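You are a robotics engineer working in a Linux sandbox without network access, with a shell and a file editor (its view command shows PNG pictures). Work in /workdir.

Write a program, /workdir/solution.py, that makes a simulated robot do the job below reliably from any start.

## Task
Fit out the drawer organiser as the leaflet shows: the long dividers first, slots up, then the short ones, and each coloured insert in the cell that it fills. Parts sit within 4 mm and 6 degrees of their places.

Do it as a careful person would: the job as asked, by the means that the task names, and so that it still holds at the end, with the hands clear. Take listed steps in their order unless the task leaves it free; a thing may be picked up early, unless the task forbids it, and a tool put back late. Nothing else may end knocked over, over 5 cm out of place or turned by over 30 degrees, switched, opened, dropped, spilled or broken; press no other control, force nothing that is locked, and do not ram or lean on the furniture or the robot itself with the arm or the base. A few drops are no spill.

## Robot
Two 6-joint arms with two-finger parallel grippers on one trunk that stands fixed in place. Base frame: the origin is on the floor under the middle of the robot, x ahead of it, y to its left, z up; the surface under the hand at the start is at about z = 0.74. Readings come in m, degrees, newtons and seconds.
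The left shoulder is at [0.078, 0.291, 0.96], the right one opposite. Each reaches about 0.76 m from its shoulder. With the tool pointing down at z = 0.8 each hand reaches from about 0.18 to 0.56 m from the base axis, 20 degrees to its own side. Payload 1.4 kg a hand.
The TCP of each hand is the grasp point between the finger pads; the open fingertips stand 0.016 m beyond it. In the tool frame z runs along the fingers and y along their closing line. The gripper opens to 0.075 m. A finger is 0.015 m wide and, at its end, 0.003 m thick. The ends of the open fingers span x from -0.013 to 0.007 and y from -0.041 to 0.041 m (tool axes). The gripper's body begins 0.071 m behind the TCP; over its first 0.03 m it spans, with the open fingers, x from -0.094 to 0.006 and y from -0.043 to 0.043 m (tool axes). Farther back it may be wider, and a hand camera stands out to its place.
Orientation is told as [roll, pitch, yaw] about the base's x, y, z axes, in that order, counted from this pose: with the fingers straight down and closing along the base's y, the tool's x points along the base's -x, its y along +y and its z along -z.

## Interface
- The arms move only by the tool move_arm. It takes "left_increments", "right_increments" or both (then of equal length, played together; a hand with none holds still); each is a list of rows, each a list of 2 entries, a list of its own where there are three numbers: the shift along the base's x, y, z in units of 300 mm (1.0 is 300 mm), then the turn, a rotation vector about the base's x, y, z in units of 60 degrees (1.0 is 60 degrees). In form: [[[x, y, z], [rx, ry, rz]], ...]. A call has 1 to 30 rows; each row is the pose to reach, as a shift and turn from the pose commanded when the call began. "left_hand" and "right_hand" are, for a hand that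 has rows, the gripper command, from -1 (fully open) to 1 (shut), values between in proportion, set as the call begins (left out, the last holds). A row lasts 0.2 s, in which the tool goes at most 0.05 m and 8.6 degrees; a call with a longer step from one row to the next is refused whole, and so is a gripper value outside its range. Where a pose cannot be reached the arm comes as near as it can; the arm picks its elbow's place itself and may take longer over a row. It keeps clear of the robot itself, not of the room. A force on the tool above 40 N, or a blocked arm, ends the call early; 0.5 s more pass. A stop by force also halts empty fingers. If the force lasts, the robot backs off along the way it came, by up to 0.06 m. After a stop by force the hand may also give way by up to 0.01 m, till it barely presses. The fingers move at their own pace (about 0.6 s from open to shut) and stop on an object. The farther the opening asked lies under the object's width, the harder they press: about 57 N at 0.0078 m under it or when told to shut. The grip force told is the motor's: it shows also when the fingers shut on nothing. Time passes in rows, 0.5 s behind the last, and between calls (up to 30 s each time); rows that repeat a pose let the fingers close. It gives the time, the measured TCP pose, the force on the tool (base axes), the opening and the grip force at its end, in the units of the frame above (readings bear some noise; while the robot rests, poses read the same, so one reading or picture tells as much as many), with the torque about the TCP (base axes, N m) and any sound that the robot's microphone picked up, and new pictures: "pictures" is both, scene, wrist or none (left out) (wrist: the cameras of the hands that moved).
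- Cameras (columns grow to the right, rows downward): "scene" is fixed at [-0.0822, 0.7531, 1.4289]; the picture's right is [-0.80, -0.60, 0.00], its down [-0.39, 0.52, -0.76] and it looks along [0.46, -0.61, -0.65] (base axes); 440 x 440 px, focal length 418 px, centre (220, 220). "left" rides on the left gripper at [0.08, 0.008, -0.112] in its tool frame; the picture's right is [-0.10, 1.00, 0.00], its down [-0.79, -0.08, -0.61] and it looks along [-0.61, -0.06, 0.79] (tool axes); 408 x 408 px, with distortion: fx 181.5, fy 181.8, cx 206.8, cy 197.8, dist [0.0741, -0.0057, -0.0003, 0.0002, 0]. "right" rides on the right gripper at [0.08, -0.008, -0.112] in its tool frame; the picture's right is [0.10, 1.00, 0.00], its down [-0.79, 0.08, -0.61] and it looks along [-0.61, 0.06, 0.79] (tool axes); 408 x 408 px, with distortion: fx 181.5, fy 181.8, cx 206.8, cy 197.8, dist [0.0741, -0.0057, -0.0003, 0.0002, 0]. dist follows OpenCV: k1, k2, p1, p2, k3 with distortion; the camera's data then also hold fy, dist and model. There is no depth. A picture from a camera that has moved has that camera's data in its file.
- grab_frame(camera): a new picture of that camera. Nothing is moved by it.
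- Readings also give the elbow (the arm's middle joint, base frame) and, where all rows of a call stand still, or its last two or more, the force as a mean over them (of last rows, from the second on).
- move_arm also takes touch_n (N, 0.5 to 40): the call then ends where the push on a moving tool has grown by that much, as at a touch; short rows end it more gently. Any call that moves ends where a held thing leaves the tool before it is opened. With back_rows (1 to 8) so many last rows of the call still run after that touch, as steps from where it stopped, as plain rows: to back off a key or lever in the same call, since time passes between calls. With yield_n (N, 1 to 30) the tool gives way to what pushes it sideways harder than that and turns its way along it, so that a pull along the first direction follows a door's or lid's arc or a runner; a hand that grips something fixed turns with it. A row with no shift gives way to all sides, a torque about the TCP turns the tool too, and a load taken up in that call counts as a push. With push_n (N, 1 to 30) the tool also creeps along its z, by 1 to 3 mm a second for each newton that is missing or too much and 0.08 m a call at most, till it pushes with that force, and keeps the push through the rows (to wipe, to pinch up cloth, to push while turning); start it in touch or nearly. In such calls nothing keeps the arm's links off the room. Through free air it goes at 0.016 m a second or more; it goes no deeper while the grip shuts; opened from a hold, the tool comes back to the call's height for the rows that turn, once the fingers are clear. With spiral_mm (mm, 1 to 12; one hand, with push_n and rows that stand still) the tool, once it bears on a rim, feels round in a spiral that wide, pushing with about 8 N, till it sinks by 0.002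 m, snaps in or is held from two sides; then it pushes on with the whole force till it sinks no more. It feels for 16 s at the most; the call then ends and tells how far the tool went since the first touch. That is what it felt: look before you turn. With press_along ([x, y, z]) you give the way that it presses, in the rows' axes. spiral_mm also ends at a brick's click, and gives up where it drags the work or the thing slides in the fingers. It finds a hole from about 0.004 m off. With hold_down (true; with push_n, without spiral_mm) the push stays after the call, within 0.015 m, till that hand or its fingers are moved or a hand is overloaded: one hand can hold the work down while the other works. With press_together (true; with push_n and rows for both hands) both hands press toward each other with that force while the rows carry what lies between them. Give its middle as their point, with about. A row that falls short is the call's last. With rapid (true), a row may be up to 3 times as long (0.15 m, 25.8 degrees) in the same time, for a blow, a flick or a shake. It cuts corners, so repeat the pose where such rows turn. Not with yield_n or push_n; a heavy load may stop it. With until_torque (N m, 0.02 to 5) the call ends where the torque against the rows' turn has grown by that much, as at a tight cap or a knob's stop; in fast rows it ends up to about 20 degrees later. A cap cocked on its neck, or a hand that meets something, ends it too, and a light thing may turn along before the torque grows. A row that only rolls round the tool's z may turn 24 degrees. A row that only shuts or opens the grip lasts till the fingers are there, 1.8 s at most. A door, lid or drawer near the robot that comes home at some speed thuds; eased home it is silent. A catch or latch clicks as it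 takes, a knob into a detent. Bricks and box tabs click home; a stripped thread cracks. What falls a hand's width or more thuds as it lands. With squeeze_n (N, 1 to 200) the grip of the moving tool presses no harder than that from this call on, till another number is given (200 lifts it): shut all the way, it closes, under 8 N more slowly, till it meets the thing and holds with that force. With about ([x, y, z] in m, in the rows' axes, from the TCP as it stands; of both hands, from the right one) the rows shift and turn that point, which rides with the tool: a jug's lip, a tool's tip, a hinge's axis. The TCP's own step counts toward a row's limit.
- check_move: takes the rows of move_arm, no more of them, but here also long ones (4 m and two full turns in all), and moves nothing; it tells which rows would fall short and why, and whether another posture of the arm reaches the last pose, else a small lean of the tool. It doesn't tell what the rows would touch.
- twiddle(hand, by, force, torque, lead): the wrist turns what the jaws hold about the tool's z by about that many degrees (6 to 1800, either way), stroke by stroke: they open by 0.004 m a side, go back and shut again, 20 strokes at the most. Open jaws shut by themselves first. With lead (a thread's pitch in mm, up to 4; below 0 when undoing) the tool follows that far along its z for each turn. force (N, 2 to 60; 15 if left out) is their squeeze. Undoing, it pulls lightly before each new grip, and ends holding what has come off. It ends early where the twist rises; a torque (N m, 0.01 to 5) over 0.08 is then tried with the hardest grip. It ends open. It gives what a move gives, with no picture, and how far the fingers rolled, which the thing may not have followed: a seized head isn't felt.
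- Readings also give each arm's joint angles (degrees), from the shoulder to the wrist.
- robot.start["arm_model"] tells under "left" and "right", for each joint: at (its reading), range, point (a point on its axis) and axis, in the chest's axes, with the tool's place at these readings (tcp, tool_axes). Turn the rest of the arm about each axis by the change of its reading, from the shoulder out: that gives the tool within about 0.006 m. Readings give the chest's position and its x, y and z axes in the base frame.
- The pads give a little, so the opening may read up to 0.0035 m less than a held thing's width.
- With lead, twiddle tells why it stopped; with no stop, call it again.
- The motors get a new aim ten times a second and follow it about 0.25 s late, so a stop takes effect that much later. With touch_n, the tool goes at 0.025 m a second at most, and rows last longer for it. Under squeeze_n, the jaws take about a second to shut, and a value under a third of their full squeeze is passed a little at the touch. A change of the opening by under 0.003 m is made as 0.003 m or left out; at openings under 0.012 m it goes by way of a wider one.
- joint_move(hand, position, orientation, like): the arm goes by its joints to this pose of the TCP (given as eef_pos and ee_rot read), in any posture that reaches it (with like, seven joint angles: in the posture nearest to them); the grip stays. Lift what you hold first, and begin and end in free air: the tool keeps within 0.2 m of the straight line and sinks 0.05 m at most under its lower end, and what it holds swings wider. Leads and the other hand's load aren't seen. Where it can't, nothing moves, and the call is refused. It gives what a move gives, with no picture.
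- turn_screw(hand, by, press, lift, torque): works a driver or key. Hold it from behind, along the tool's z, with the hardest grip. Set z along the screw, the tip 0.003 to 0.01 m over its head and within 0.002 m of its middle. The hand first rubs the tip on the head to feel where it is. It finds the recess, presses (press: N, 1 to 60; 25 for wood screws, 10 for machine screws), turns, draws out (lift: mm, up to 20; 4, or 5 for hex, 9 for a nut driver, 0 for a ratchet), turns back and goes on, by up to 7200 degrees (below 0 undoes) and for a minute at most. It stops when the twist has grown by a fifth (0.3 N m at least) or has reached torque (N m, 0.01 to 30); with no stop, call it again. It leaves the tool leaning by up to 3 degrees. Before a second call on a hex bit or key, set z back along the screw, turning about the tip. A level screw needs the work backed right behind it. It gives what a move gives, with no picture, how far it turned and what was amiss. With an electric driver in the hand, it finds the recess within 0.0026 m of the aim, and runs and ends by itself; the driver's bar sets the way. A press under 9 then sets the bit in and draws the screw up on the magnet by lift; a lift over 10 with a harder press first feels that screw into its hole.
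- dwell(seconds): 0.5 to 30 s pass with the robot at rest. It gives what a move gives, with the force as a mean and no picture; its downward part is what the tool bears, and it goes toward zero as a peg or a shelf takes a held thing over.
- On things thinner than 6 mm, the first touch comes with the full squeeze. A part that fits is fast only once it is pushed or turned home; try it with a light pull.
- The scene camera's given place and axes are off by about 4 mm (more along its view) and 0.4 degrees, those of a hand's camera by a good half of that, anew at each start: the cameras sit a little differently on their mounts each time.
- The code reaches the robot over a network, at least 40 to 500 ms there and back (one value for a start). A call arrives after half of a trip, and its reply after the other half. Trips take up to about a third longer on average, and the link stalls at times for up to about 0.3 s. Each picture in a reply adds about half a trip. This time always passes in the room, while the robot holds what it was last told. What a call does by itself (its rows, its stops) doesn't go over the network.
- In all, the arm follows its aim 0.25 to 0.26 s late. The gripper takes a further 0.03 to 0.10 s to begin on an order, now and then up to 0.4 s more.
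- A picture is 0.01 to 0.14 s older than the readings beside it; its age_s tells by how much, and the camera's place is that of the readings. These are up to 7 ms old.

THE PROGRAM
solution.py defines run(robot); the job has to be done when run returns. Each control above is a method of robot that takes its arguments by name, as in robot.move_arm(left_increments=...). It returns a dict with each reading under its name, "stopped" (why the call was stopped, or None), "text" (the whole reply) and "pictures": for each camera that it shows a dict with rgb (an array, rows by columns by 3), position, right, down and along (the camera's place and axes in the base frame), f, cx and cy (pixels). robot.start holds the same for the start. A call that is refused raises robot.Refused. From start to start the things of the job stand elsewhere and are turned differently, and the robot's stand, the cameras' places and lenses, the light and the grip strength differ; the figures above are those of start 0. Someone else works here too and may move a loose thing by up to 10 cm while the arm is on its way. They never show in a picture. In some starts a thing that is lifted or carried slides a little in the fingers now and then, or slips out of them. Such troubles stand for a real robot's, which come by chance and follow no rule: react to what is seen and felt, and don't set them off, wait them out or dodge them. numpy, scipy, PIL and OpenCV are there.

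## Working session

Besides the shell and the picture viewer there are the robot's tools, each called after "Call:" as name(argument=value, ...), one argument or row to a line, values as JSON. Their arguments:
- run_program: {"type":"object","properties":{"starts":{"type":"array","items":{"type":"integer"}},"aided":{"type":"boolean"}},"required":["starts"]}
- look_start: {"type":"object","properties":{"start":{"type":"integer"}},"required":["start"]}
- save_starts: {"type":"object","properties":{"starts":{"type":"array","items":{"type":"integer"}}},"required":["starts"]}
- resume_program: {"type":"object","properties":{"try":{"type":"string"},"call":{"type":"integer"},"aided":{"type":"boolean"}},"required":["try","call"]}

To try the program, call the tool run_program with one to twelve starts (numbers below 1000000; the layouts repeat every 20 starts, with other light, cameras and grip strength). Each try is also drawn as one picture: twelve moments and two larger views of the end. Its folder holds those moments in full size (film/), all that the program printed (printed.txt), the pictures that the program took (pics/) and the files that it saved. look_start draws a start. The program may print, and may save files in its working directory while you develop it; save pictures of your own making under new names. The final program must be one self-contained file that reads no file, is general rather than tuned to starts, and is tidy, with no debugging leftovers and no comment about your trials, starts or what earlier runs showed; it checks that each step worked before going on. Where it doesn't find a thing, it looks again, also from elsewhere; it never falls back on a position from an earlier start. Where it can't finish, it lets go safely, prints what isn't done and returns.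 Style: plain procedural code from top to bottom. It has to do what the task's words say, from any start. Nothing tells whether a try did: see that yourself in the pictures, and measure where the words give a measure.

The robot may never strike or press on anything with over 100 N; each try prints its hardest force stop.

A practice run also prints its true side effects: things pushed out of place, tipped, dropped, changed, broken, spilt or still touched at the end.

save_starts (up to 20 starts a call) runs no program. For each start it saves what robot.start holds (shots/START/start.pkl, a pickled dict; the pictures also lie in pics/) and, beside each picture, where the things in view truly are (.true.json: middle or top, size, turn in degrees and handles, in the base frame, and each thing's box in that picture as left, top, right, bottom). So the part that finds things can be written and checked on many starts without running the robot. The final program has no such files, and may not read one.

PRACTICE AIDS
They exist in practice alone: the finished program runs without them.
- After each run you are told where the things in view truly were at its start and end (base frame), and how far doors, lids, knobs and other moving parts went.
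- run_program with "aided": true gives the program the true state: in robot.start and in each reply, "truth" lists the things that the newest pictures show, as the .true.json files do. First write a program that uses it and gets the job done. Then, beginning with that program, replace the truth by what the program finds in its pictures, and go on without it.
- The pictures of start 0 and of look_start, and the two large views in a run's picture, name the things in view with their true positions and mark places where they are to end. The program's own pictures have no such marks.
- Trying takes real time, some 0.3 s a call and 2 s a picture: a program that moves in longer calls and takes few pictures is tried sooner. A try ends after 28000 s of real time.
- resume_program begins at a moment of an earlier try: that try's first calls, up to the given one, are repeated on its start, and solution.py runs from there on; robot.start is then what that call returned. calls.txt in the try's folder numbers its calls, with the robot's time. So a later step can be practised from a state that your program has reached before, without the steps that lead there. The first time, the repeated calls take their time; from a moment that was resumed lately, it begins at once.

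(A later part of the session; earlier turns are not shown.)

```bash
cd /workdir && cat src/i_work.py; cat build.py dev_run.py dev_drop.py
```

```text
# ---------------------------------------------------------------- handling the parts

DEPTH = (CASE["top"] - CASE["floor"]) / 1000
WIGGLE = np.array([(0, 0), (1, 0), (0.7, 0.7), (0, 1), (-0.7, 0.7), (-1, 0), (-0.7, -0.7), (0, -1), (0.7, -0.7), (0, 0)])


def lose(w, part):
    forget(w, part)
    raise Trouble(f"the {part.name} part is not where it should be")


def grips_it(w, hand, part):
    width = widths(part, invert(within(w, part, hand)))
    return max(0.4 * width, width - 0.006) < w.arms[hand].opening < width + 0.003


def check_hold(w, part):
    if not grips_it(w, part.parent, part):
        lose(w, part)


def study(w, view, part, suspect=False):
    """Learn from the things that stand still, then see whether the part is where it should be."""
    view.shows = {thing.name: recognise(w, view, thing, but=part) for thing in (w.case, w.rack) if thing is not part}
    return recognise(w, view, part, suspect=suspect or is_held(part) and part.parent != view.hand)


def fumble(w, hand, part):
    """A grip has failed: back off, and don't trust the part's pose any longer."""
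    shun(w, hand, w.arms[hand].q)
    let_go(w, hand, SPARE * (w.arms[hand].opening < 0.012))
    if part is not w.case and not is_held(part):
        forget(w, part)
    raise Trouble(f"the {hand} hand missed the {part.name} part")


def take(w, hand, part, grip):
    """Shut a hand on a part."""
    solids = surroundings(w, but=[part])
    spare = next((spare for spare in (SPARE, 0.75 * SPARE)
                  if box_gap(hand_balls(pose_of(w, part) @ grip, open_for(part, grip, spare)), solids) > 0), SPARE / 2)
    set_jaws(w, hand, max(open_for(part, grip, spare), spare + 0.006))
    for _ in range(4):
        aim = pose_of(w, part) @ grip
        travel(w, hand, motors(w, hand, aim @ BACK_OFF))
        view = snap(w, hand)
        if not study(w, view, part, suspect=True) and not is_held(part):
            lose(w, part)
        if part.name in INSERTS and part.votes < 10:
            check_direction(w, view, part)
        if tip_miss(pose_of(w, part) @ grip, aim) > 0.03:
            raise Trouble(f"the {part.name} part has moved")
        if tip_miss(pose_of(w, part) @ grip, aim) < 0.005:
            break
    aim = pose_of(w, part) @ grip
    settle(w, hand, aim @ shift(z=-0.032), 0.2 * spare, tries=4)
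    for tolerance in (0.0035, 0.005, 0.006):
        settle(w, hand, pose_of(w, part) @ grip, 0.002, tries=3)
        study(w, snap(w, hand), part)
        if tip_miss(pose_of(w, part) @ grip, aim) > 0.015:
            shun(w, hand, w.arms[hand].q)
            raise Trouble(f"the {part.name} part has moved")
        if tip_miss(pose_of(w, hand), pose_of(w, part) @ grip) < tolerance:
            break
    else:
        fumble(w, hand, part)
    set_jaws(w, hand, 0, squeeze=20 if part.name in INSERTS and widths(part, grip) > 0.01 else 200)
    if not grips_it(w, hand, part):
        fumble(w, hand, part)


def now_held(w, hand, part, grip):
    """The pads have turned the part flat between them; along them it is where it was seen."""
    slid = to_twist(invert(grip) @ invert(within(w, part, hand))) * [1, 0, 1, 0, 1, 0]
    grip = grip @ from_twist(slid)
    put(w, part, invert(grip), doubt_about(spread([1.5, 0.8, 1.5], [0.7, 1, 0.7]), grip), hand)


def let_go(w, hand, spare=SPARE):
    relax(w, hand)
    set_jaws(w, hand, max(w.arms[hand].opening, 0.005) + spare)
    w.arms[hand].leads = LEADS.copy()
    back = BACK_OFF[2, 3] * (2 if w.arms[hand].opening > 0.045 else 1)
    ways = np.array([pose_of(w, hand) @ shift(z=back), shift(z=-back) @ pose_of(w, hand)])
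    glide(w, hand, ways[np.argmin(effort(w, hand, ways, TRUNK, READY) + [0, 20])])


def pick(w, hand, part, grip):
    take(w, hand, part, grip)
    if part.origin is None:
        part.origin = pose_of(w, part)
    above = LIFT @ pose_of(w, hand)
    now_held(w, hand, part, grip)
    glide(w, hand, above)
    check_hold(w, part)
    study(w, snap(w, hand), part)


def inspect(w, part, keep_off=()):
    """The other hand looks at a held part from the side; None if it finds no place to look from."""
    seen = None
    for _ in range(3):
        view = go_and_see(w, OTHER[part.parent], [part, w.case] if len(keep_off) else [part], keep_off)
        check_hold(w, part)
        seen = view and study(w, view, part)
        if seen:
            if part.name not in INSERTS:
                check_direction(w, view, part)
            break
        if view:
            loosen(w, part, 2 * leeway(w, part))
    return seen


def hand_over(w, part, place, grip):
    giver, taker = part.parent, OTHER[part.parent]
    travel(w, giver, motors(w, giver, place @ invert(within(w, part, giver))))
    if inspect(w, part) is False:
        shun(w, giver, w.arms[giver].q)
        raise Trouble(f"the {part.name} part is not seen in the {giver} hand")
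    study(w, snap(w, giver), part)
    take(w, taker, part, grip)
    now_held(w, taker, part, grip)
    let_go(w, giver)
    check_hold(w, part)


def cocked(part, corner, degrees, inset):
    """The pose that tips a part onto one of its lower corners, this far in from where that corner belongs."""
    foot, (x, y) = shift(*corners(part)[corner]), CORNERS[corner]
    return shift(-x * inset, -y * inset) @ foot @ turn("y", x * degrees) @ turn("x", -y * degrees) @ invert(foot)


def lower(w, part, goal):
    """Set a held part into its seat: a divider straight down, an insert with one corner first."""
    hand, feet, insert = part.parent, corners(part)[:4], part.name in INSERTS
    bottom, near_enough, tolerance = (0.002, 0.008, 0.003) if insert else (-0.002, 0.003, np.array([0.0022, 0.0018]))
    eyes, tried = [hand], np.zeros(4)

    def tool(height, tip=np.eye(4)):
        return shift(z=height) @ pose_of(w, w.case) @ goal @ tip @ invert(within(w, part, hand))

    def offsets(tip=np.eye(4)):
        return carry(invert(goal) @ within(w, part, w.case), feet) - carry(tip, feet)

    def look():
        check_hold(w, part)
        views = [snap(w, eye) for eye in eyes]
        for view in views:
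            study(w, view, part)
        if not any(view.shows["case"] for view in views):
            lose(w, w.case)

    def best_corner():
        ways = [(corner, degrees) for corner in range(4) for degrees in (8, 5, 0)]
        poses = np.array([tool(DEPTH, cocked(part, corner, degrees, 0)) for corner, degrees in ways])
        costs = effort(w, hand, poses, surroundings(w, but=[part]), READY) + [tried[corner] + (8 - degrees) / 3 for corner, degrees in ways]
        corner, degrees = ways[costs.argmin()]
        tried[corner] += 0.5
        return [cocked(part, corner, *shape) for shape in ((degrees, degrees / 3000), (degrees, -degrees / 3500), (0, -degrees / 4000))]

    def lined_up(tip, slack):
        for heights in ((0.021, 0.014), (0.009, 0.004)):
            for height in heights:
                nudge(w, hand, tool(DEPTH + height, tip))
            look()
        return (np.abs(offsets(tip)[:, :2]) < tolerance + slack).all()

    def goes_in(tips):
        glide(w, hand, shift(z=DEPTH - (0.0045 if insert else 0.01) - offsets(tips[0])[:, 2].mean()) @ pose_of(w, hand), pace=0.1)
        if insert:
            glide(w, hand, tool(DEPTH - 0.0045, tips[1]), tool(DEPTH - 0.014, tips[2]), pace=0.1)
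        look()
        for push, radius in () if insert else ((0.009, 0.003), (0.016, 0.004)):
            if offsets()[:, 2].max() > DEPTH - 0.005:
                glide(w, hand, *shift(*radius * WIGGLE.T) @ tool(DEPTH - push), pace=0.05)
                look()
        if offsets()[:, 2].max() > DEPTH - 0.003:
            return False
        for extra in (0, 0.006, 0.014):
            glide(w, hand, tool(bottom - extra), pace=0.2)
            if offsets()[:, 2].max() < near_enough:
                break
        look()
        return offsets()[:, 2].max() < 0.011

    for attempt in range(6):
        tips = best_corner() if insert else [np.eye(4)]
        postures = motors(w, hand, np.array([tool(LIFT[2, 3], tips[0]), tool(DEPTH, tips[0]), tool(0)]))
        if attempt == 0 or insert:
            travel(w, hand, postures[0])
        if attempt % 2 == 0 or insert:
            eyes = [hand, OTHER[hand]] if inspect(w, part, keep_off=postures[1:]) else [hand]
        if lined_up(tips[0], 0.0002 * attempt) and goes_in(tips):
            break
        lift(w, hand, LIFT[2, 3] - offsets()[:, 2].min(), pace=0.3)
    else:
        shun(w, hand, w.arms[hand].q)
        raise Trouble(f"the {part.name} part does not go in")
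    seated = doubt_about(spread(1, 1) if insert else spread([0.6, 0.25, 0.2], [0.4, 0.1, 0.1]))
    put(w, part, goal, seated, w.case)
    loosen(w, w.case, 0.05 * leeway(w, w.case))
    let_go(w, hand, 0.011)
    study(w, snap(w, eyes[-1]), part, suspect=True)
    if offsets()[:, 2].max() < 0.004 and np.abs(offsets()).max() < 0.008:
        put(w, part, goal, seated, w.case)


def set_down(w, part, route=None):
    """Stand a held part on the table."""
    hand, spot = part.parent, plan_spot(w, part, route)
    if spot is None:
        raise Trouble(f"no room to put the {part.name} part down")
    tool = spot @ invert(within(w, part, hand))
    travel(w, hand, motors(w, hand, LIFT @ tool))
    glide(w, hand, shift(z=-0.004) @ tool, pace=0.2)
    hand_down(w, part, None, 2 * leeway(w, part))
    let_go(w, hand)
    if not study(w, snap(w, hand), part, suspect=True):
        lose(w, part)


def bring(w, part, route):
    """Take a part from where it is to its goal in the case, or to a spot where it can be gripped better."""
    if not is_held(part):
        cost, hand, grip = plan_pick(w, part, route)
        if not np.isfinite(cost):
            lose(w, part)
        pick(w, hand, part, grip)
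    if part.name not in INSERTS and part.votes < 5:
        inspect(w, part)
    for _ in range(4):
        cost, handover = plan_onward(w, part, route)
        if cost > (1.5 * REGRIP_COST if part.name in INSERTS else 200):
            break
        if handover is None:
            return lower(w, part, route.goal)
        hand_over(w, part, *handover)
    set_down(w, part, route)


def drag_case(w, step):
    """Pinch a wall of the case and slide it over the table."""
    cost, hand, grip = plan_drag(w, step)
    if not np.isfinite(cost):
        raise Trouble("no way to take hold of the case")
    travel(w, OTHER[hand], HOME)
    take(w, hand, w.case, grip)
    arm, start, before = w.arms[hand], pose_of(w, hand), pose_of(w, w.case)
    goal, extra = motors(w, hand, shift(*step) @ start), np.zeros(6)
    try:
        for _ in range(8):
            follow(w, hand, [goal + extra], pace=0.2)
            if (start[:3, 3] + step - pose_of(w, hand)[:3, 3]) @ step / length(step) < 0.004:
                break
            extra = np.clip(extra + 0.7 * (goal - arm.q), -7, 7)
    finally:
        gone = (pose_of(w, hand) - start)[:3, 3] * [1, 1, 0]
        w.dragged += gone
        w.case.pose = shift(*gone) @ w.case.pose
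        loosen(w, w.case, leeway(w, w.case))
    let_go(w, hand)
    study(w, snap(w, hand), w.case)
    for _ in range(2):
        view = go_and_see(w, hand, [w.case])
        if view:
            study(w, view, w.case)
    w.dragged += (pose_of(w, w.case) - before)[:3, 3] * [1, 1, 0] - gone
    travel(w, hand, HOME)


# ---------------------------------------------------------------- the job

MOST_STEPS = 50


def sits_at(w, part, goal):
    return (is_found(part) and is_found(w.case) and not is_held(part)
            and np.abs(carry(within(w, part, w.case) - goal, corners(part))).max() < 0.004)


def occupant(w, seat):
    """The part that sits in a seat, or None."""
    return next((part for part in w.kinds[seat.kind] for goal in seat.goals if sits_at(w, part, goal)), None)


def open_seats(w):
    return [seat for seat in w.seats if occupant(w, seat) is None]


def choose(w, seats):
    """The part and the route for the next seat, so that the others of its kind can be filled easily too."""
    loose = [part for part in w.things if any(part.name == seat.kind for seat in seats)
             and not any(part is occupant(w, seat) for seat in w.seats)]
    urgent = [part for part in loose if is_held(part)] or [part for part in loose if part.origin is not None]
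    seats = sorted(seats, key=lambda seat: (seat.kind not in [part.name for part in urgent], seat.tries))
    seats = [seat for seat in seats if seat.kind == seats[0].kind]
    parts = [part for part in loose if part.name == seats[0].kind]
    routes = [[plan_route(w, parts[0], goal) for goal in seat.goals] for seat in seats]
    if urgent and is_held(urgent[0]):
        costs = [[plan_onward(w, urgent[0], route)[0] + 3 * seat.tries for route in ways] for seat, ways in zip(seats, routes)]
        seat, way = np.unravel_index(np.argmin(costs), np.shape(costs))
        return seats[seat], urgent[0], routes[seat][way]
    costs = np.minimum([[[plan_pick(w, part, route)[0] for route in ways] for part in parts] for ways in routes], 200)
    matching = linear_sum_assignment(costs.min(2))[1]
    seat = next((seat for seat, i in enumerate(matching) if parts[i].origin is not None and costs[seat, i].min() < 60), 0)
    return seats[seat], parts[matching[seat]], routes[seat][costs[seat, matching[seat]].argmin()]


def fill_next(w):
    """Fill one seat of the first stage that isn't complete."""
    seats = open_seats(w)
    step = plan_pull(w, seats)
    if step.any() and np.isfinite(plan_drag(w, step)[0]):
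        drag_case(w, step)
    seats = [seat for seat in seats if seat.stage == seats[0].stage]
    for part in w.things:
        if is_held(part) and not any(part.name == seat.kind for seat in seats):
            set_down(w, part)
    seat, part, route = choose(w, seats)
    seat.tries += 1
    bring(w, part, route)


def clear_hands(w):
    """Lift what a hand holds out of the way, and take each empty hand home."""
    for part in w.things:
        if is_held(part) and not grips_it(w, part.parent, part):
            forget(w, part)
    for hand in sorted(HANDS, key=lambda hand: len(children(w, hand))):
        for part in children(w, hand):
            rise = TABLE + 0.085 - carry(pose_of(w, part), corners(part))[:, 2].min()
            if rise > 0:
                lift(w, hand, rise)
        if not children(w, hand):
            if clearance(w, hand, w.arms[hand].q) < 0.015:
                let_go(w, hand, 0.011 * (w.arms[hand].opening < 0.012))
            travel(w, hand, HOME)
            set_jaws(w, hand, READY)
        reset_aim(w, hand)


def take_stock(w):
    """Make sure of the case and the rack, now and then of the arms too, and find again whatever is lost."""
    for thing in (w.case, w.rack):
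        if is_found(thing):
            hand = near_hand(pose_of(w, thing))
            view = go_and_see(w, hand, [thing], nearest=0.2) if not children(w, hand) else None
            if view and recognise(w, view, thing) is False:
                forget(w, thing)
    search(w, HANDS, [w.case, w.rack])
    if w.troubles % 4 == 3:
        calibrate(w)
    for part in w.dividers + w.inserts:
        if not is_found(part):
            hunt(w, part)


def leave(w):
    """Put down whatever is still held and take the hands out of the way."""
    for _ in range(3):
        try:
            clear_hands(w)
            for part in w.things:
                if is_held(part):
                    set_down(w, part)
                    clear_hands(w)
            return
        except (Trouble, w.robot.Refused) as trouble:
            print(trouble)


def run(robot):
    w = new_world(robot)
    upset = True
    for _ in range(MOST_STEPS):
        try:
            if upset:
                clear_hands(w)
                (survey if w.area is None else take_stock)(w)
                upset = False
            elif open_seats(w):
                fill_next(w)
            elif length(w.dragged) > 0.025:
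                drag_case(w, -w.dragged)
            else:
                break
        except (Trouble, robot.Refused) as trouble:
            print(trouble)
            upset, w.troubles = True, w.troubles + 1
    leave(w)
    for seat in open_seats(w):
        print(f"not done: a {seat.kind} {'insert' if seat.kind in INSERTS else 'divider'} is not in its place")
    if length(w.dragged) > 0.025:
        print("not done: the case is not back where it stood")
import glob,sys
src=''.join(open(f).read() for f in sorted(glob.glob('src/*.py')))
open('core.py','w').write(src)
if len(sys.argv)>1 and sys.argv[1]=='final': open('solution.py','w').write(src.rstrip()+'\n')
elif len(sys.argv)>1: open('solution.py','w').write(src+''.join(open(f).read() for f in sys.argv[1:]))
def gdesc(g):
    x=-g[:3,0];return '%d,%d,%d/%s%d'%(g[0,3]*1e3,g[1,3]*1e3,g[2,3]*1e3,'%d:'%np.degrees(np.arctan2(x[1],x[0])),-np.degrees(np.arcsin(x[2])))
wrap('take',before=lambda w,h,p,g:say('TAKE',h,nm(p),gdesc(g)),after=lambda r,w,h,p,g:say('  shut',w.arms[h].opening))
wrap('hand_over',before=lambda w,p,pl,g:say('HANDOVER',nm(p),pl[:3,3],'hd %.0f lean %.0f'%(heading(pl),lean(pl))))
wrap('drag_case',before=lambda w,p:say('DRAG',p),after=lambda r,w,p:say('DRAGGED',-w.dragged[0],w.dragged))
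wrap('lower',before=lambda w,p,g:say('LOWER',nm(p),p.parent,gdesc(invert(within(w,p,p.parent))),g[:2,3]*1e3) or setattr(DEV,'low',(p,g)),after=lambda r,w,p,g:say('LOWERED',fmt(to_twist(invert(g)@within(w,p,w.case)))) or setattr(DEV,'low',None))
def _feet(w,tag):
    if getattr(DEV,'low',None) and is_held(DEV.low[0]):
        p,g=DEV.low;h=p.parent;F=corners(p)[:4];m=(carry(invert(g)@within(w,p,w.case),F)-F)*1e3
        say('  feet',tag,'%.1f %.1f %.1f | %.1f %.1f %.1f'%(*m[0],*m[2]),*(('F',DEV.reply[h+'_ft_force'],'lead',(w.arms[h].aim-w.arms[h].q).round(1)) if tag=='move' else ()))
wrap('glide',after=lambda r,w,*a,**k:_feet(w,'move'))
wrap('study',after=lambda r,w,v,p,**k:_feet(w,'seen '+v.hand[0]))
def print(*a):
    if isinstance(a[0],Exception): say('TROUBLE',str(a[0])[:130]);DEV.low=None
    else: say('PRINT',*a)
NAMES={'long':'long divider','short':'short divider',**{c:c+' insert' for c in INSERTS}}
def _found(r,w,p):
    P=pose_of(w,p);t=min(DEV.truth.get(NAMES[p.name],[]),key=lambda x:length(P[:3,3]-x['centre']),default=None)
    say('FOUND',nm(p),P[:3,3].round(3)*1e3,'hd %.0f lean %.0f'%(heading(P),lean(P)),'off %.0f'%(1e3*length(P[:3,3]-t['centre'])),t['yaw'],t['tilt'])
wrap('hunt',before=lambda w,p:say('HUNT',nm(p),p.last[:3,3]*1e3),after=_found)
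wrap('set_down',before=lambda w,p,*a:say('SETDOWN',nm(p)))
_run=run
MOST_STEPS=24
def run(robot):
    try:
        _run(robot);w=DEV.w;say('FINAL')
        for h in HANDS:
            go_and_see(w,h,[w.case],nearest=.2);travel(w,h,HOME)
    except Exception: say(traceback.format_exc(limit=-5))
    report(DEV.w);pickle.dump(freeze(DEV.w),open('world.pkl','wb'))
# deliberate drops: one insert and one divider, each dropped once at a random moment of its first carry
_nw2=new_world
def new_world(robot):
    w=_nw2(robot);DEV.rng=np.random.default_rng(int(robot.start['pictures']['left']['rgb'].sum()))
    w.seats=[w.seats[DEV.rng.integers(0,2)],w.seats[5+DEV.rng.integers(0,4)]]
    if DEV.rng.random()<.5: w.seats[0]=SimpleNamespace(kind='short',stage='short',tries=0,goals=[seat_pose('short',-29)])
    DEV.dropped=set();return w
_pick=pick
def pick(w,hand,part,grip):
    _pick(w,hand,part,grip);k=part.name in INSERTS
    if k in DEV.dropped: return
    DEV.dropped.add(k);f=DEV.rng.choice([0,0,.3,.6,1.])
    if f:
        d=(pose_of(w,w.case)-pose_of(w,part))[:3,3]*[1,1,0]*f
        try: glide(w,hand,shift(*d)@pose_of(w,hand))
        except Trouble: pass
    say('PRINT','DROP',nm(part),f);arm=w.arms[hand]
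    for c in(-.2,1): play(w,hand,np.array([arm.aim]*3),**{hand+'_hand':c})
    check_hold(w,part)
def plan_pull0(w,seats): return np.zeros(3)
MOST_STEPS=16
```

```bash
cd /workdir && ls runs | tail -15; ls runs/029_start9 | head; grep -n -v -E "^\s+feet" runs/029_start9/log.txt 2>/dev/null | cut -c1-170 | head -90; cat dev_common.py
```

```text
028_start36
028_start38
028_start41
029_start0
029_start1
029_start10
029_start11
029_start13
029_start15
029_start16
029_start3
029_start4
029_start6
029_start7
029_start9
calls.txt
film
film.png
log.txt
pics
printed.txt
solution.py
views
world.pkl
1:  8 snap 1 left t=10 cam [ 25.4  30.6 106.1]
2:  8     learn rack q0.72 n1041 s4 [16.6 0.2 -6.5 | -1.29 0.59 1.37]
3:  8     locate rack True
4:  8     locate case False
5: 10 snap 2 left t=17 cam [ 26.2  14.7 106.4]
6: 10     learn rack q0.85 n452 s3 [-0.5 0.3 -1.7 | -0.15 0.39 0.01]
7: 10     learn case q0.79 n456 s13 [-40.1 0.8 1.5 | -0.23 0.01 -0.15]
8: 10     locate case True
9: 13 snap 3 right t=22 cam [ 25.1 -30.6 106.2]
10: 13     learn case q0.68 n267 s7 [-29.6 11.1 -4.3 | 0.49 3.59 0.67]
11: 13     learn red q0.63 n152 s1 [-1.4 3.6 3.1 | 0.45 0.43 0.76]
12: 13     locate red True
13: 13     learn blue q0.64 n133 s2 [-5.4 0.1 5.5 | 2.58 0.42 -1.67]
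14: 13     locate blue True
15: 13     learn yellow q0.57 n175 s2 [4.6 3.1 5.9 | 0.25 -0.22 -1.98]
16: 13     locate yellow True
17: 13     learn green q0.75 n58 s7 [-1.5 0.8 -0.3 | 0.81 10.70 7.25]
18: 13     locate green True
19: 16 snap 4 left t=29 cam [33.4 29.7 99.8]
20: 16     learn case q0.79 n589 s1 [-6.2 -7.5 -0.4 | -0.59 1.81 0.40]
21: 16     votes case 101.6 11
22: 16     learn red q0.72 n41 s1 [-12.1 -3.4 1.9 | -2.22 2.48 1.09]
23: 16     votes red 6.7 77
24: 16     learn blue q0.87 n53 s0 [1.7 -2.1 2.9 | 1.97 -2.41 -0.09]
25: 16     votes blue 7.2 -2
26: 16     learn green q0.92 n64 s1 [-1.9 4.0 4.9 | -5.68 -0.23 2.15]
27: 16     votes green 14.0 175
28: 18 snap 5 left t=32 cam [19.8 22.4 98.5]
29: 18     learn case q0.79 n533 s2 [2.0 2.4 -2.0 | 0.49 -0.03 -0.05]
30: 18     votes case 171.8 11
31: 18     learn red q0.66 n45 s2 [2.4 0.7 1.2 | 0.10 -0.73 -0.18]
32: 18     votes red 11.6 77
33: 18     learn blue q0.71 n50 s2 [-0.1 -2.0 -0.3 | -0.74 0.54 0.18]
34: 18     votes blue 13.8 -1
35: 18     learn green q0.68 n82 s1 [0.2 -2.4 0.3 | 0.05 -0.31 -1.04]
36: 18     votes green 36.4 174
37: 20 snap 6 left t=35 cam [ 12.7  21.2 102.5]
38: 20     learn case q0.73 n552 s1 [-0.7 0.2 -1.2 | 0.05 0.12 0.04]
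39: 20     votes case 214.5 11
40: 20     learn rack q0.76 n464 s4 [-0.1 -3.9 -0.7 | -0.09 0.01 0.15]
41: 20     learn red q0.73 n105 s11 [1.6 0.7 0.7 | 1.85 -2.65 -0.26]
42: 20     votes red 48.7 77
43: 20     learn blue q0.69 n114 s2 [-0.1 0.4 -0.1 | -0.41 0.25 0.21]
44: 20     votes blue 43.9 -1
45: 20     learn yellow q0.69 n83 s0 [1.3 -0.8 3.0 | 0.70 0.38 2.25]
46: 20     votes yellow 12.3 98
47: 20     learn green q0.80 n72 s3 [0.2 -0.4 -0.3 | 0.18 -0.18 0.05]
48: 20     votes green 66.3 174
49: 22 snap 7 left t=41 cam [38.  15.7 96.1]
50: 22     learn case q0.78 n16 s3 [-3.4 1.8 -1.8 | 0.24 0.18 -0.02]
51: 22     learn rack q0.74 n970 s8 [2.8 1.2 -1.4 | 0.03 0.03 -0.10]
52: 22     votes long0 3.0 -17
53: 22     learn long1 q0.84 n141 s0 [-0.1 -0.1 -0.0 | -0.03 0.02 0.02]
54: 22     votes long1 13.0 163
55: 22     votes short2 13.8 -17
56: 22     votes short3 21.6 -17
57: 22     learn short4 q0.78 n204 s0 [-0.1 0.1 0.0 | 0.05 -0.00 -0.01]
58: 22     votes short4 18.7 163
59: 24 snap 8 left t=44 cam [20.6 13.3 95.8]
60: 24     learn case q0.73 n88 s3 [-1.7 0.6 -1.7 | 0.13 0.21 -0.03]
61: 24     learn rack q0.77 n1120 s13 [-0.4 -0.6 -1.0 | -0.24 0.00 0.11]
62: 24     votes long0 32.0 -17
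63: 24     votes long1 41.0 163
64: 24     votes short2 20.4 -17
65: 24     votes short3 38.0 -17
66: 24     votes short4 45.7 163
67: 26 snap 9 left t=48 cam [14.7 22.2 98. ]
68: 26     learn case q0.85 n110 s1 [-0.7 -0.8 0.3 | -0.05 -0.02 -0.12]
69: 26     learn rack q0.75 n1140 s6 [0.1 0.4 0.1 | -0.02 0.05 0.02]
70: 26     votes long0 49.3 -17
71: 26     votes long1 68.9 163
72: 26     votes short2 38.2 -17
73: 26     votes short3 55.8 -17
74: 26     votes short4 62.5 163
75: 29 snap 10 right t=56 cam [ 37.6 -27.6  95.4]
76: 29     learn case q0.74 n595 s4 [-14.3 -6.5 -6.6 | -0.57 3.12 0.90]
77: 29     votes case 323.8 11
78: 29     learn rack q0.59 n392 s6 [0.7 0.2 -0.3 | -0.03 -0.05 -0.07]
79: 31 snap 11 right t=59 cam [ 29.5 -32.3 102. ]
80: 31     learn case q0.71 n524 s4 [-1.9 1.7 -2.5 | 0.01 0.07 0.06]
81: 31     votes case 377.1 11
82: 31     learn rack q0.59 n434 s11 [0.7 0.0 -0.7 | -0.09 -0.07 -0.06]
83: 33 snap 12 right t=62 cam [ 24.3 -17.7  92.3]
84: 33     learn case q0.62 n507 s2 [-0.3 -0.3 0.1 | 0.14 0.05 0.03]
85: 33     votes case 429.0 11
86: 33     learn rack q0.60 n164 s1 [0.1 0.1 0.2 | 0.04 0.01 -0.01]
87: 34 TAKE left long0 0,0,9/0:-14
88: 37 snap 13 left t=76 cam [32.6 47.5 91.8]
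89: 37     learn case q0.72 n152 s1 [0.1 -0.2 0.5 | -0.08 -0.01 0.03]
90: 37     learn rack q0.75 n526 s32 [-1.5 1.4 -0.3 | -0.07 -0.11 0.09]


# ---- dev only
import pickle, builtins, time, traceback, os
LOG=open('log.txt','w')
DEV=SimpleNamespace(calls=0,pics=0,t0=time.time(),w=None,truth={},views=[],time=0)
def say(*a): builtins.print('%3d'%DEV.calls,*a,file=LOG,flush=True)
np.set_printoptions(precision=2,suppress=True,linewidth=200)
def tpose(t,z=None): return shift(*t['centre'][:2],z or t['centre'][2])@turn('z',t['yaw'])
def fmt(t): return '[%s | %s]'%(' '.join('%.1f'%(v*1e3) for v in t[:3]),' '.join('%.2f'%v for v in np.degrees(t[3:])))
def nm(t): return t if isinstance(t,str) or t is None else t.name+(str([d is t for d in DEV.w.dividers].index(True)) if t.name in('long','short') else '')
class Spy:
    def __init__(s,r): s.r=r;s.start=r.start;s.Refused=r.Refused;s.take(r.start)
    def take(s,rep):
        DEV.time=rep.get('time_s',DEV.time)
        T={}
        for t in rep.get('truth') or []: T.setdefault(t['name'],[]).append(t)
        for k,v in T.items():
            o=DEV.truth.get(k)
            if o and len(v)==1 and 'divider' not in k.replace('divider board','') and length(np.subtract(v[0]['centre'],o[0]['centre']))>.008 and not any(t.name in k and (t.origin is not None) for t in DEV.w.inserts): say('MOVED',k,o[0]['centre'],o[0]['yaw'],v[0]['centre'],v[0]['yaw'])
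        DEV.truth.update(T);DEV.new=T
    def __getattr__(s,k):
        def f(**a):
            DEV.calls+=1;rep=getattr(s.r,k)(**a);s.take(rep)
            if k=='check_move' and 'short' not in rep['text']: return rep
            if k not in('grab_frame','check_move'): DEV.reply=rep
            extra=[l for l in rep['text'].split('\n') if not l.split(':')[0].startswith(('left_','right_','time_s','chest','left joints allow','right joints allow'))]
            if k!='grab_frame' and (rep['stopped'] or len(' '.join(extra))>0) and ' '.join(extra)[:25] not in DEV.__dict__.setdefault('boring',set()):
                say('  TEXT',rep['stopped'],' '.join(extra)[:300])
            return rep
        return f
def wrap(name,before=None,after=None):
    f=globals()[name]
    def g(*a,**k):
        if before: before(*a,**k)
        r=f(*a,**k)
        if after: after(r,*a,**k)
        return r
    globals()[name]=g
_nw=new_world
def new_world(robot):
    DEV.w=_nw(Spy(robot));return DEV.w
def freeze(w):
    import copy
    lens={h:w.arms[h].lens for h in HANDS};memo={id(w.robot):None}
    if hasattr(w,'tables'): memo[id(w.tables)]={}
    for t in w.things: memo[id(t.shape)]=None
    for h in HANDS: memo[id(lens[h])]=None
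    return copy.deepcopy(w,memo)
def _snap(view,w,hand):
    DEV.pics+=1;say('snap',DEV.pics,hand,'t=%.0f'%DEV.time,'cam',view.camera[:3,3].round(3)*100)
    os.makedirs('views',exist_ok=True)
    pickle.dump(dict(w=freeze(w),hand=hand,pic=view.lens,truth=DEV.new),open('views/%03d.pkl'%DEV.pics,'wb'))
wrap('snap',after=_snap)
_learn=learn
def learn(w,view,thing,match):
    hand=view.hand;p0=sight(w,hand,thing)[0];_learn(w,view,thing,match)
    say('    learn',nm(thing),'q%.2f n%.0f s%.0f'%(match.quality,match.edges.weights.sum(),match.surprise),fmt(to_twist(invert(p0)@sight(w,hand,thing)[0])))
wrap('recognise',after=lambda r,w,v,t,*a,**k: r is False and say('    NOT SEEN',nm(t)))
wrap('locate',after=lambda r,w,v,t,*a,**k: say('    locate',nm(t),bool(r)))
wrap('check_direction',after=lambda r,w,v,t: say('    votes',nm(t),'%.1f'%t.votes,'%.0f'%heading(pose_of(w,t))))
def report(w):
    names={'case':'bamboo case','rack':'divider board','long':'long divider','short':'short divider',**{c:c+' insert' for c in INSERTS}}
    for t in w.things:
        if not is_found(t): say('MISSING',nm(t));continue
        P=pose_of(w,t);tr=min(DEV.truth.get(names[t.name],[]),key=lambda x:length(P[:3,3]-x['centre']),default=None)
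        if tr: say('  true',nm(t),(P[:3,3]-tr['centre'])*1e3,'yaw %.1f'%((heading(P)-tr['yaw']+90)%360-90),'lean %.1f/%s'%(lean(P),tr['tilt']))
    T=DEV.truth;z=[round(t['centre'][2]*1e3) for k in('long divider','short divider') for t in T.get(k,[])],[round(t['centre'][2]*1e3) for k in INSERTS for t in T.get(k+' insert',[])]
    say('RESULT','OK' if z==([773]*5,[782]*4) and not open_seats(w) else 'CHECK %s open %d'%(z,len(open_seats(w))))
    say('leaflet',DEV.truth.get('leaflet'),DEV.truth.get('bin board'))
    for h in HANDS: say(h,w.mean[w.arms[h].slot][:21]*np.r_[[1]*6,[1e3]*3,1,1,[1e3]*3,[57.3]*3,[1]*4])
    say('real time %.0f cpu %.0f'%(time.time()-DEV.t0,time.process_time()))
```

```bash
cd /workdir && grep -n -v -E "learn|votes|locate" runs/029_start9/log.txt | cut -c1-150 | awk -F: '$1>90' | sed -n 1,110p
```

```text
92: 42 snap 14 left t=83 cam [33.7 47.  87.4]
96: 46 snap 15 left t=88 cam [33.9 47.  87.5]
100: 47   shut 0.0053
101: 49 snap 16 left t=92 cam [33.7 47.  95.1]
105: 51 PRINT DROP long0 1.0
106: 53 TROUBLE the long part is not where it should be
107: 61 snap 17 left t=114 cam [20.3 23.1 96.1]
109: 63 snap 18 left t=120 cam [20.3 13.9 99.1]
111: 63 HUNT long0 [396.4   10.65 847.35]
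112: 65 snap 19 left t=123 cam [24.3 -4.6 95.6]
115: 68 snap 20 left t=132 cam [52.5 15.9 93.1]
117: 70 snap 21 left t=135 cam [38.1 20.2 94.1]
119: 72 snap 22 right t=140 cam [ 44.  -19.1  92.8]
122: 72 FOUND long0 [399.  -7. 749.] hd -14 lean 90 off 2 -14.0 90
123: 72 TAKE left long1 -75,0,9/180:0
124: 75 snap 23 left t=170 cam [41.9 39.5 94.4]
128: 79 snap 24 left t=175 cam [41.9 39.5 89.8]
132: 80   shut 0.0053
133: 82 snap 25 left t=179 cam [41.9 39.4 97. ]
137: 82 LOWER long1 left -74,0,8/-179:0 [  0. -56.]
138: 87 snap 26 right t=194 cam [ 51.5 -32.  100.4]
142: 87   feet seen r -3.9 0.9 72.3 | -4.0 3.2 68.1
144: 88   feet move -2.8 1.6 68.9 | -2.9 3.6 65.8 F [-1.3, 1.0, -1.7] lead [-0.3 -0.9  0.2 -0.9  1.  -0.7]
145: 89   feet move -0.5 0.2 61.2 | -0.5 -1.0 61.0 F [3.9, -5.1, 1.0] lead [-0.4  0.5  0.2 -0.5  0.8 -0.3]
146: 90 snap 27 left t=199 cam [41.6 -5.2 95.7]
147: 91 snap 28 right t=199 cam [ 51.8 -32.1 100.5]
150: 91   feet seen l -0.3 0.9 60.5 | -0.3 -0.4 60.2
154: 91   feet seen r 0.1 0.9 61.1 | 0.1 -0.5 60.8
155: 92   feet move 1.9 1.6 58.8 | 1.9 0.9 59.6 F [2.5, -4.2, -1.0] lead [-0.1 -0.8  0.2 -0.6  0.7  0.6]
156: 93   feet move -0.6 0.7 53.4 | -0.7 2.1 52.3 F [1.4, -0.7, 1.8] lead [ 0.2  0.8 -0.1 -0.4 -0.1  0.3]
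157: 94 snap 29 left t=203 cam [41.5 -5.  94.8]
158: 95 snap 30 right t=203 cam [ 51.8 -32.  100.5]
161: 95   feet seen l -0.9 0.0 53.6 | -1.0 1.4 52.3
165: 95   feet seen r -1.0 0.0 53.4 | -1.0 1.3 52.1
166: 96   feet move -1.0 -0.2 40.8 | -1.1 1.0 39.4 F [0.4, 0.6, 2.0] lead [ 0.2  0.8 -0.1 -0.3 -0.1  0.2]
167: 97 snap 31 left t=206 cam [41.5 -5.  93.5]
168: 98 snap 32 right t=206 cam [ 51.8 -32.  100.5]
171: 98   feet seen l -0.9 -0.5 40.8 | -0.9 0.6 39.6
175: 98   feet seen r -1.0 -0.5 40.6 | -1.0 0.6 39.7
176: 99   feet move 0.7 -0.7 5.5 | 0.7 0.5 5.7 F [-1.6, 2.3, 4.0] lead [ 0.1  1.4  0.7 -1.8  0.8 -0.6]
177:100   feet move -0.5 -1.0 3.3 | -0.5 -1.5 6.8 F [-0.1, 1.1, 6.8] lead [-0.1  2.   0.7 -2.3  0.2 -0.7]
178:101   feet move 0.9 -0.3 0.8 | 0.9 -0.0 4.4 F [-2.1, 0.1, 9.0] lead [-0.4  2.8  0.5 -2.8 -0.8 -0.6]
179:102 snap 33 left t=214 cam [41.5 -5.1 89.7]
180:103 snap 34 right t=214 cam [ 51.8 -32.  100.5]
183:103   feet seen l 0.3 -0.8 2.5 | 0.2 -0.4 7.2
187:103   feet seen r 0.6 -0.9 0.4 | 0.5 -0.4 8.9
188:107 snap 35 right t=219 cam [ 51.8 -32.  100.5]
192:107 LOWERED [0.2 -1.1 5.1 | -0.81 -1.73 0.13]
193:107 TAKE right long1 0,0,9/0:-14
194:112 snap 36 right t=233 cam [29.2 -7.8 91.3]
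198:115 snap 37 right t=238 cam [30.6 -7.6 86.8]
202:116   shut 0.0053
203:118 snap 38 right t=242 cam [30.5 -7.7 94. ]
207:118 LOWER long1 right 1,0,10/0:-14 [  0. -56.]
208:121 snap 39 left t=246 cam [ 20.4  14.3 100.5]
211:121   feet seen l -1.5 -0.5 76.9 | -1.5 0.0 76.3
213:122   feet move -0.2 -0.2 70.5 | -0.2 -0.0 69.7 F [-1.0, -0.2, 1.9] lead [-0.3  0.5  0.7 -1.2 -0.6 -0.4]
214:123   feet move -1.3 -0.4 63.0 | -1.4 -0.1 62.1 F [-0.3, 0.4, 1.3] lead [-0.3  0.6  0.3 -1.  -0.6 -0.3]
215:124 snap 40 right t=250 cam [30.9 -7.5 92.9]
216:125 snap 41 left t=250 cam [ 20.4  14.3 100.5]
220:125   feet seen r -1.1 -0.9 63.0 | -1.1 -0.9 62.0
223:125   feet seen l -1.1 -0.9 63.0 | -1.1 -0.9 62.1
224:126   feet move -1.5 -1.3 58.0 | -1.5 -1.3 54.8 F [-3.2, -1.8, -0.2] lead [-0.2  0.2  0.6 -1.5 -0.6 -0.3]
225:127   feet move -0.2 0.2 52.7 | -0.1 -0.3 53.0 F [2.1, 2.1, -0.4] lead [-0.2 -0.6  0.2 -0.9 -0.5  0.2]
226:128 snap 42 right t=255 cam [31.  -7.4 91.9]
227:129 snap 43 left t=255 cam [ 20.4  14.3 100.5]
231:129   feet seen r 0.3 0.4 52.8 | 0.3 -0.4 53.4
234:129   feet seen l 0.4 0.4 52.8 | 0.4 -0.4 53.4
235:130   feet move 5.6 2.3 43.1 | 5.6 0.5 49.8 F [-0.2, -0.1, 3.4] lead [-0.1  1.1  0.6 -0.7 -0.3  0.1]
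236:131 snap 44 right t=258 cam [31.3 -7.3 91. ]
237:132 snap 45 left t=258 cam [ 20.4  14.3 100.5]
241:132   feet seen r 5.6 2.9 43.0 | 5.6 1.4 49.9
244:132   feet seen l 5.7 2.9 42.9 | 5.6 1.4 50.0
245:134   feet move 6.5 0.6 40.7 | 6.4 1.7 49.4 F [4.5, 1.8, 0.1] lead [ 0.2 -0.   0.2  1.7 -0.8  0.5]
246:135 snap 46 right t=265 cam [31.3 -7.4 90.8]
247:136 snap 47 left t=265 cam [ 20.3  14.3 100.5]
251:136   feet seen r 6.7 0.4 40.5 | 6.6 1.1 49.2
254:136   feet seen l 6.8 0.4 40.3 | 6.7 1.2 49.3
255:138   feet move 7.0 0.2 36.1 | 6.9 0.7 44.7 F [3.1, 1.3, -0.8] lead [0.4 0.1 0.3 1.4 0.2 0.5]
256:139 snap 48 right t=273 cam [31.3 -7.4 90.4]
257:140 snap 49 left t=273 cam [ 20.3  14.3 100.5]
261:140   feet seen r 6.3 0.1 31.1 | 6.0 0.7 43.8
264:140   feet seen l 9.3 0.0 29.7 | 8.6 0.8 50.4
265:141   feet move 5.5 -1.3 72.3 | 5.1 -0.5 88.2 F [1.0, -0.2, -4.3] lead [ 0.2 -1.3 -0.9  0.8  0.2  0.2]
266:142   feet move -0.2 -1.2 71.3 | -0.2 -0.7 72.4 F [-5.8, -2.5, -0.1] lead [-0.2  0.8 -0.8  0.8 -0.5  0.4]
267:143   feet move 0.9 -0.5 63.3 | 0.9 -0.3 65.9 F [0.0, -0.9, 1.2] lead [ 0.3  1.1 -0.3 -0.4  0.4  0.4]
268:144 snap 50 right t=281 cam [31.2 -7.5 93.4]
269:145 snap 51 left t=281 cam [ 20.3  14.3 100.5]
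273:145   feet seen r 1.8 -0.4 63.2 | 1.8 -0.7 66.4
276:145   feet seen l 1.7 -0.4 63.2 | 1.7 -0.7 66.4
277:146   feet move 1.1 0.5 56.7 | 1.1 0.1 56.4 F [-4.7, -3.5, 0.0] lead [ 0.3  0.4 -0.  -0.5  0.4  0.3]
278:147   feet move 0.7 0.3 54.3 | 0.7 0.6 54.8 F [5.0, 1.6, 0.8] lead [ 0.2 -0.7  0.2 -0.6  0.4  0.4]
279:148 snap 52 right t=285 cam [31.3 -7.3 92.4]
280:149 snap 53 left t=285 cam [ 20.3  14.3 100.5]
284:149   feet seen r 1.0 0.5 54.3 | 1.0 0.6 55.0
287:149   feet seen l 1.0 0.5 54.3 | 1.0 0.6 55.0
288:150   feet move 1.5 1.3 48.0 | 1.5 1.6 49.4 F [0.4, 0.7, 4.6] lead [ 0.1  1.2  1.1 -2.1  0.4  0.3]
289:151 snap 54 right t=288 cam [31.3 -7.2 91.8]
290:152 snap 55 left t=288 cam [ 20.3  14.3 100.5]
294:152   feet seen r -0.9 1.1 50.1 | -1.0 0.8 45.9
297:152   feet seen l 1.5 1.0 50.3 | 1.5 1.0 47.3
298:154   feet move 0.4 -0.0 41.3 | 0.3 0.6 40.2 F [5.5, 4.1, -2.2] lead [ 0.3 -0.9  0.5  0.4 -0.4  0.5]
299:155 snap 56 right t=296 cam [31.2 -7.4 91. ]
300:156 snap 57 left t=296 cam [ 20.3  14.3 100.5]
304:156   feet seen r 0.4 -0.4 41.0 | 0.4 0.2 39.8
307:156   feet seen l 0.3 -0.4 41.4 | 0.3 0.2 39.5
308:157   feet move 1.1 -0.6 5.3 | 1.1 0.7 5.8 F [-2.1, -2.2, 5.7] lead [ 0.3  1.3  0.7 -1.9  0.4  0.6]
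309:158   feet move 1.2 -0.5 5.0 | 1.1 0.8 5.6 F [-4.4, -3.3, 9.4] lead [ 0.2  1.9  1.1 -2.8  0.4  0.6]
310:159   feet move 1.3 -0.4 4.9 | 1.3 1.0 5.6 F [1.9, 1.7, 12.8] lead [ 0.2  2.8  1.5 -4.1  0.4  0.6]
311:160 snap 58 right t=303 cam [31.2 -7.4 87.3]
```

View /workdir/runs/029_start9/film.png

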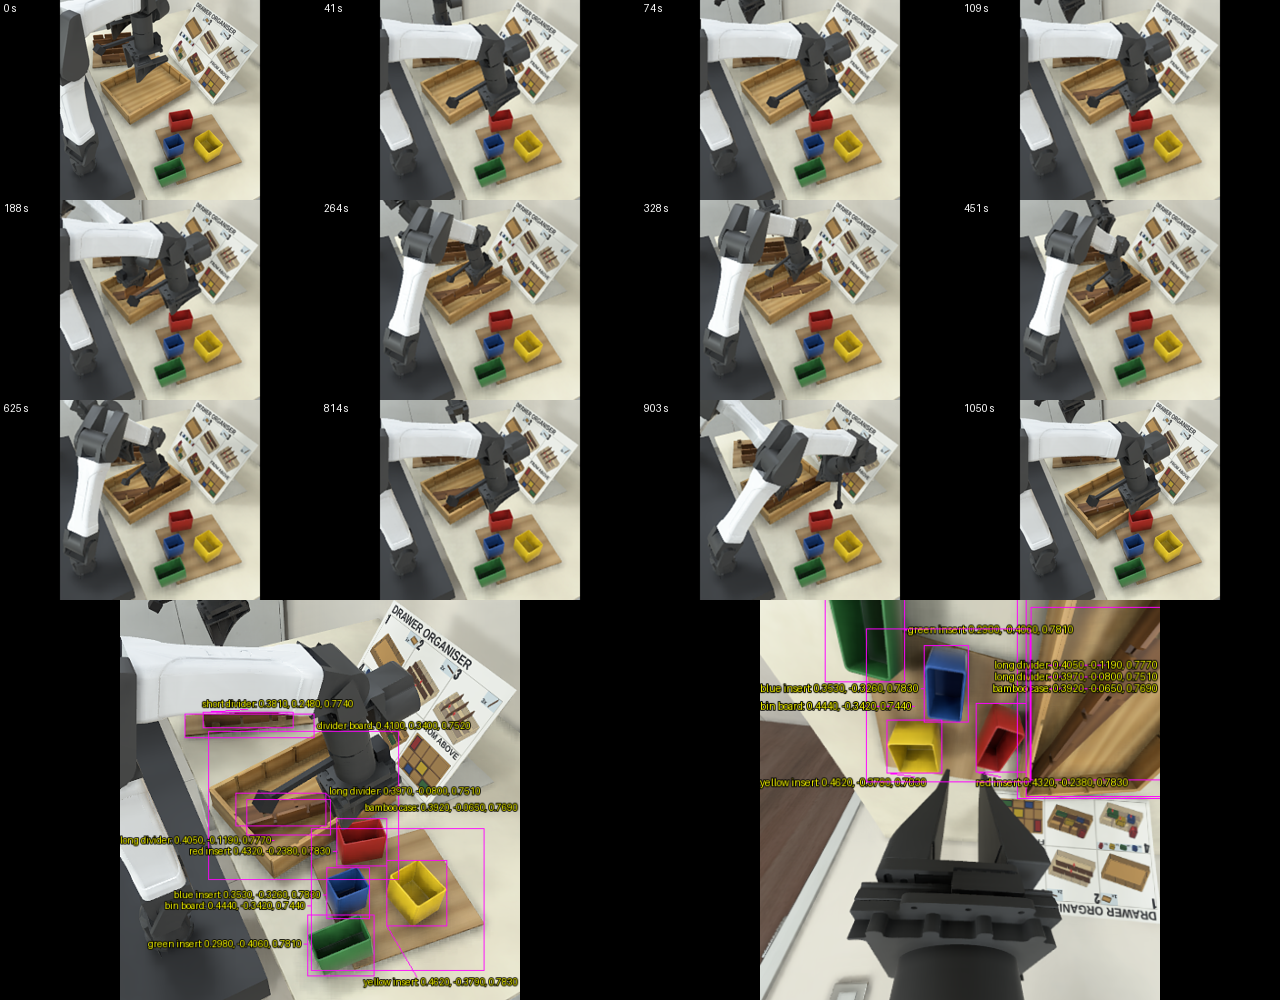

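```bash
cd /workdir && cat dev_resume.py t45.py; for s in 3 4 6 7 9 15; do echo == $s; grep -n -A3 "FOUND" runs/029_start$s/log.txt | grep -E "FOUND|snap|TAKE" | head -6 | cut -c1-140; done
```

```text
import glob
def restore(robot,run,n):
    d=glob.glob(f'/workdir/runs/{run}*')[0];v=pickle.load(open(d+'/views/%03d.pkl'%n,'rb'));w=v['w']
    SH={'case':case_shape(),'rack':rack_shape(),'long':divider_shape('long'),'short':divider_shape('short'),**{c:insert_shape(c) for c in INSERTS}}
    for t in w.things: t.shape=SH[t.name]
    for k in range(1,n+9):
        if not os.path.exists(d+'/views/%03d.pkl'%k) or all(w.arms[h].lens is not None for h in HANDS): break
        u=pickle.load(open(d+'/views/%03d.pkl'%k,'rb'));w.arms[u['hand']].lens=u['pic']
    w.robot=Spy(robot);DEV.w=w
    return w
from dbg import *
run,n=sys.argv[1],int(sys.argv[2]);w,v=load(run,n)
for h in HANDS:
    a=w.arms[h];print(h,a.q.round(1),'true',(a.q+joint_errors(h,a.q,w.mean[a.slot])).round(1),pose_of(w,h)[:3,3],'ease',ease(h,a.q,w.mean[a.slot]))
    b=standing_balls(w,h)
    for nm,s in [('table',w.furniture[:1]),('slab',w.furniture[1:2]),('mast',w.furniture[2:3]),('leaflet',w.furniture[3:])]+[(t.name,[(pose_of(w,t),t.shape.hull)]) for t in w.things if is_found(t) and not is_held(t)]:
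        g=box_gap(some(b,HAND),s),box_gap(some(b,LINKS),s)
        if min(g)<.03: print('  ',nm,np.array(g)*1e3)
    print('   self',ball_gap(some(b,HAND),some(b,UPPER))*1e3)
print('arms',ball_gap(standing_balls(w,'left'),standing_balls(w,'right')))
== 3
147: 75 FOUND short3 [426. 177. 764.] hd 8 lean 0 off 1 8.0 0
148- 75 TAKE left short2 0,0,9/0:-14
149- 78 snap 25 left t=164 cam [29.  30.9 91.8]
246:150 FOUND red [ 387. -245.  778.] hd -12 lean 7 off 2 168.0 8
247-150 TAKE right red 23,-13,32/89:-40
248-155 snap 48 right t=304 cam [ 37.8 -40.8  90.2]
== 4
130: 77 FOUND long0 [398. 537. 749.] hd 1 lean 102 off 2 0.0 102
131- 77 TAKE left long1 75,0,9/180:-14
132- 81 snap 26 left t=186 cam [21.1 45.1 91.9]
268:182 FOUND green [ 338. -374.  781.] hd 104 lean 2 off 3 104.0 0
269-182 TAKE right green 15,-22,32/180:-24
270-187 snap 56 right t=361 cam [ 31.9 -21.4  91.8]
== 6
140: 69 FOUND long1 [517. 180. 764.] hd -175 lean 0 off 2 -175.0 0
141- 69 TAKE left long0 -45,0,9/0:-32
142- 72 snap 23 left t=165 cam [31.4 42.  87. ]
314:166 FOUND green [ 484. -374.  781.] hd -98 lean 2 off 2 -98.0 0
315-166 TAKE right green -45,-4,32/90:-24
316-169 snap 59 right t=336 cam [ 35.4 -31.9  92.7]
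== 7
134: 66 FOUND long1 [468. 221. 774.] hd 176 lean 0 off 1 175.0 0
135- 66 TAKE left long0 -75,0,9/0:-48
136- 69 snap 22 left t=179 cam [23.9 41.2 83. ]
251:149 FOUND green [ 317. -344.  777.] hd -133 lean 6 off 3 47.0 8
252-149 TAKE right green 0,22,32/180:-14
253-154 snap 49 right t=340 cam [ 24.5 -44.7  93.3]
== 9
122: 72 FOUND long0 [399.  -7. 749.] hd -14 lean 90 off 2 -14.0 90
123- 72 TAKE left long1 -75,0,9/180:0
124- 75 snap 23 left t=170 cam [41.9 39.5 94.4]
== 15
216:120 FOUND red [572. -88. 771.] hd -108 lean 90 off 2 -8.0 90
218-128 snap 37 right t=215 cam [ 20.5 -10.6  98.2]
245:147 FOUND red [572. -88. 771.] hd 50 lean 90 off 2 -8.0 90
247-155 snap 47 right t=297 cam [ 19.5 -10.3 101.9]
326:186 FOUND red [572. -88. 770.] hd 1 lean 91 off 2 -8.0 90
328-194 snap 62 right t=395 cam [ 30.6 -24.6  95.9]
```

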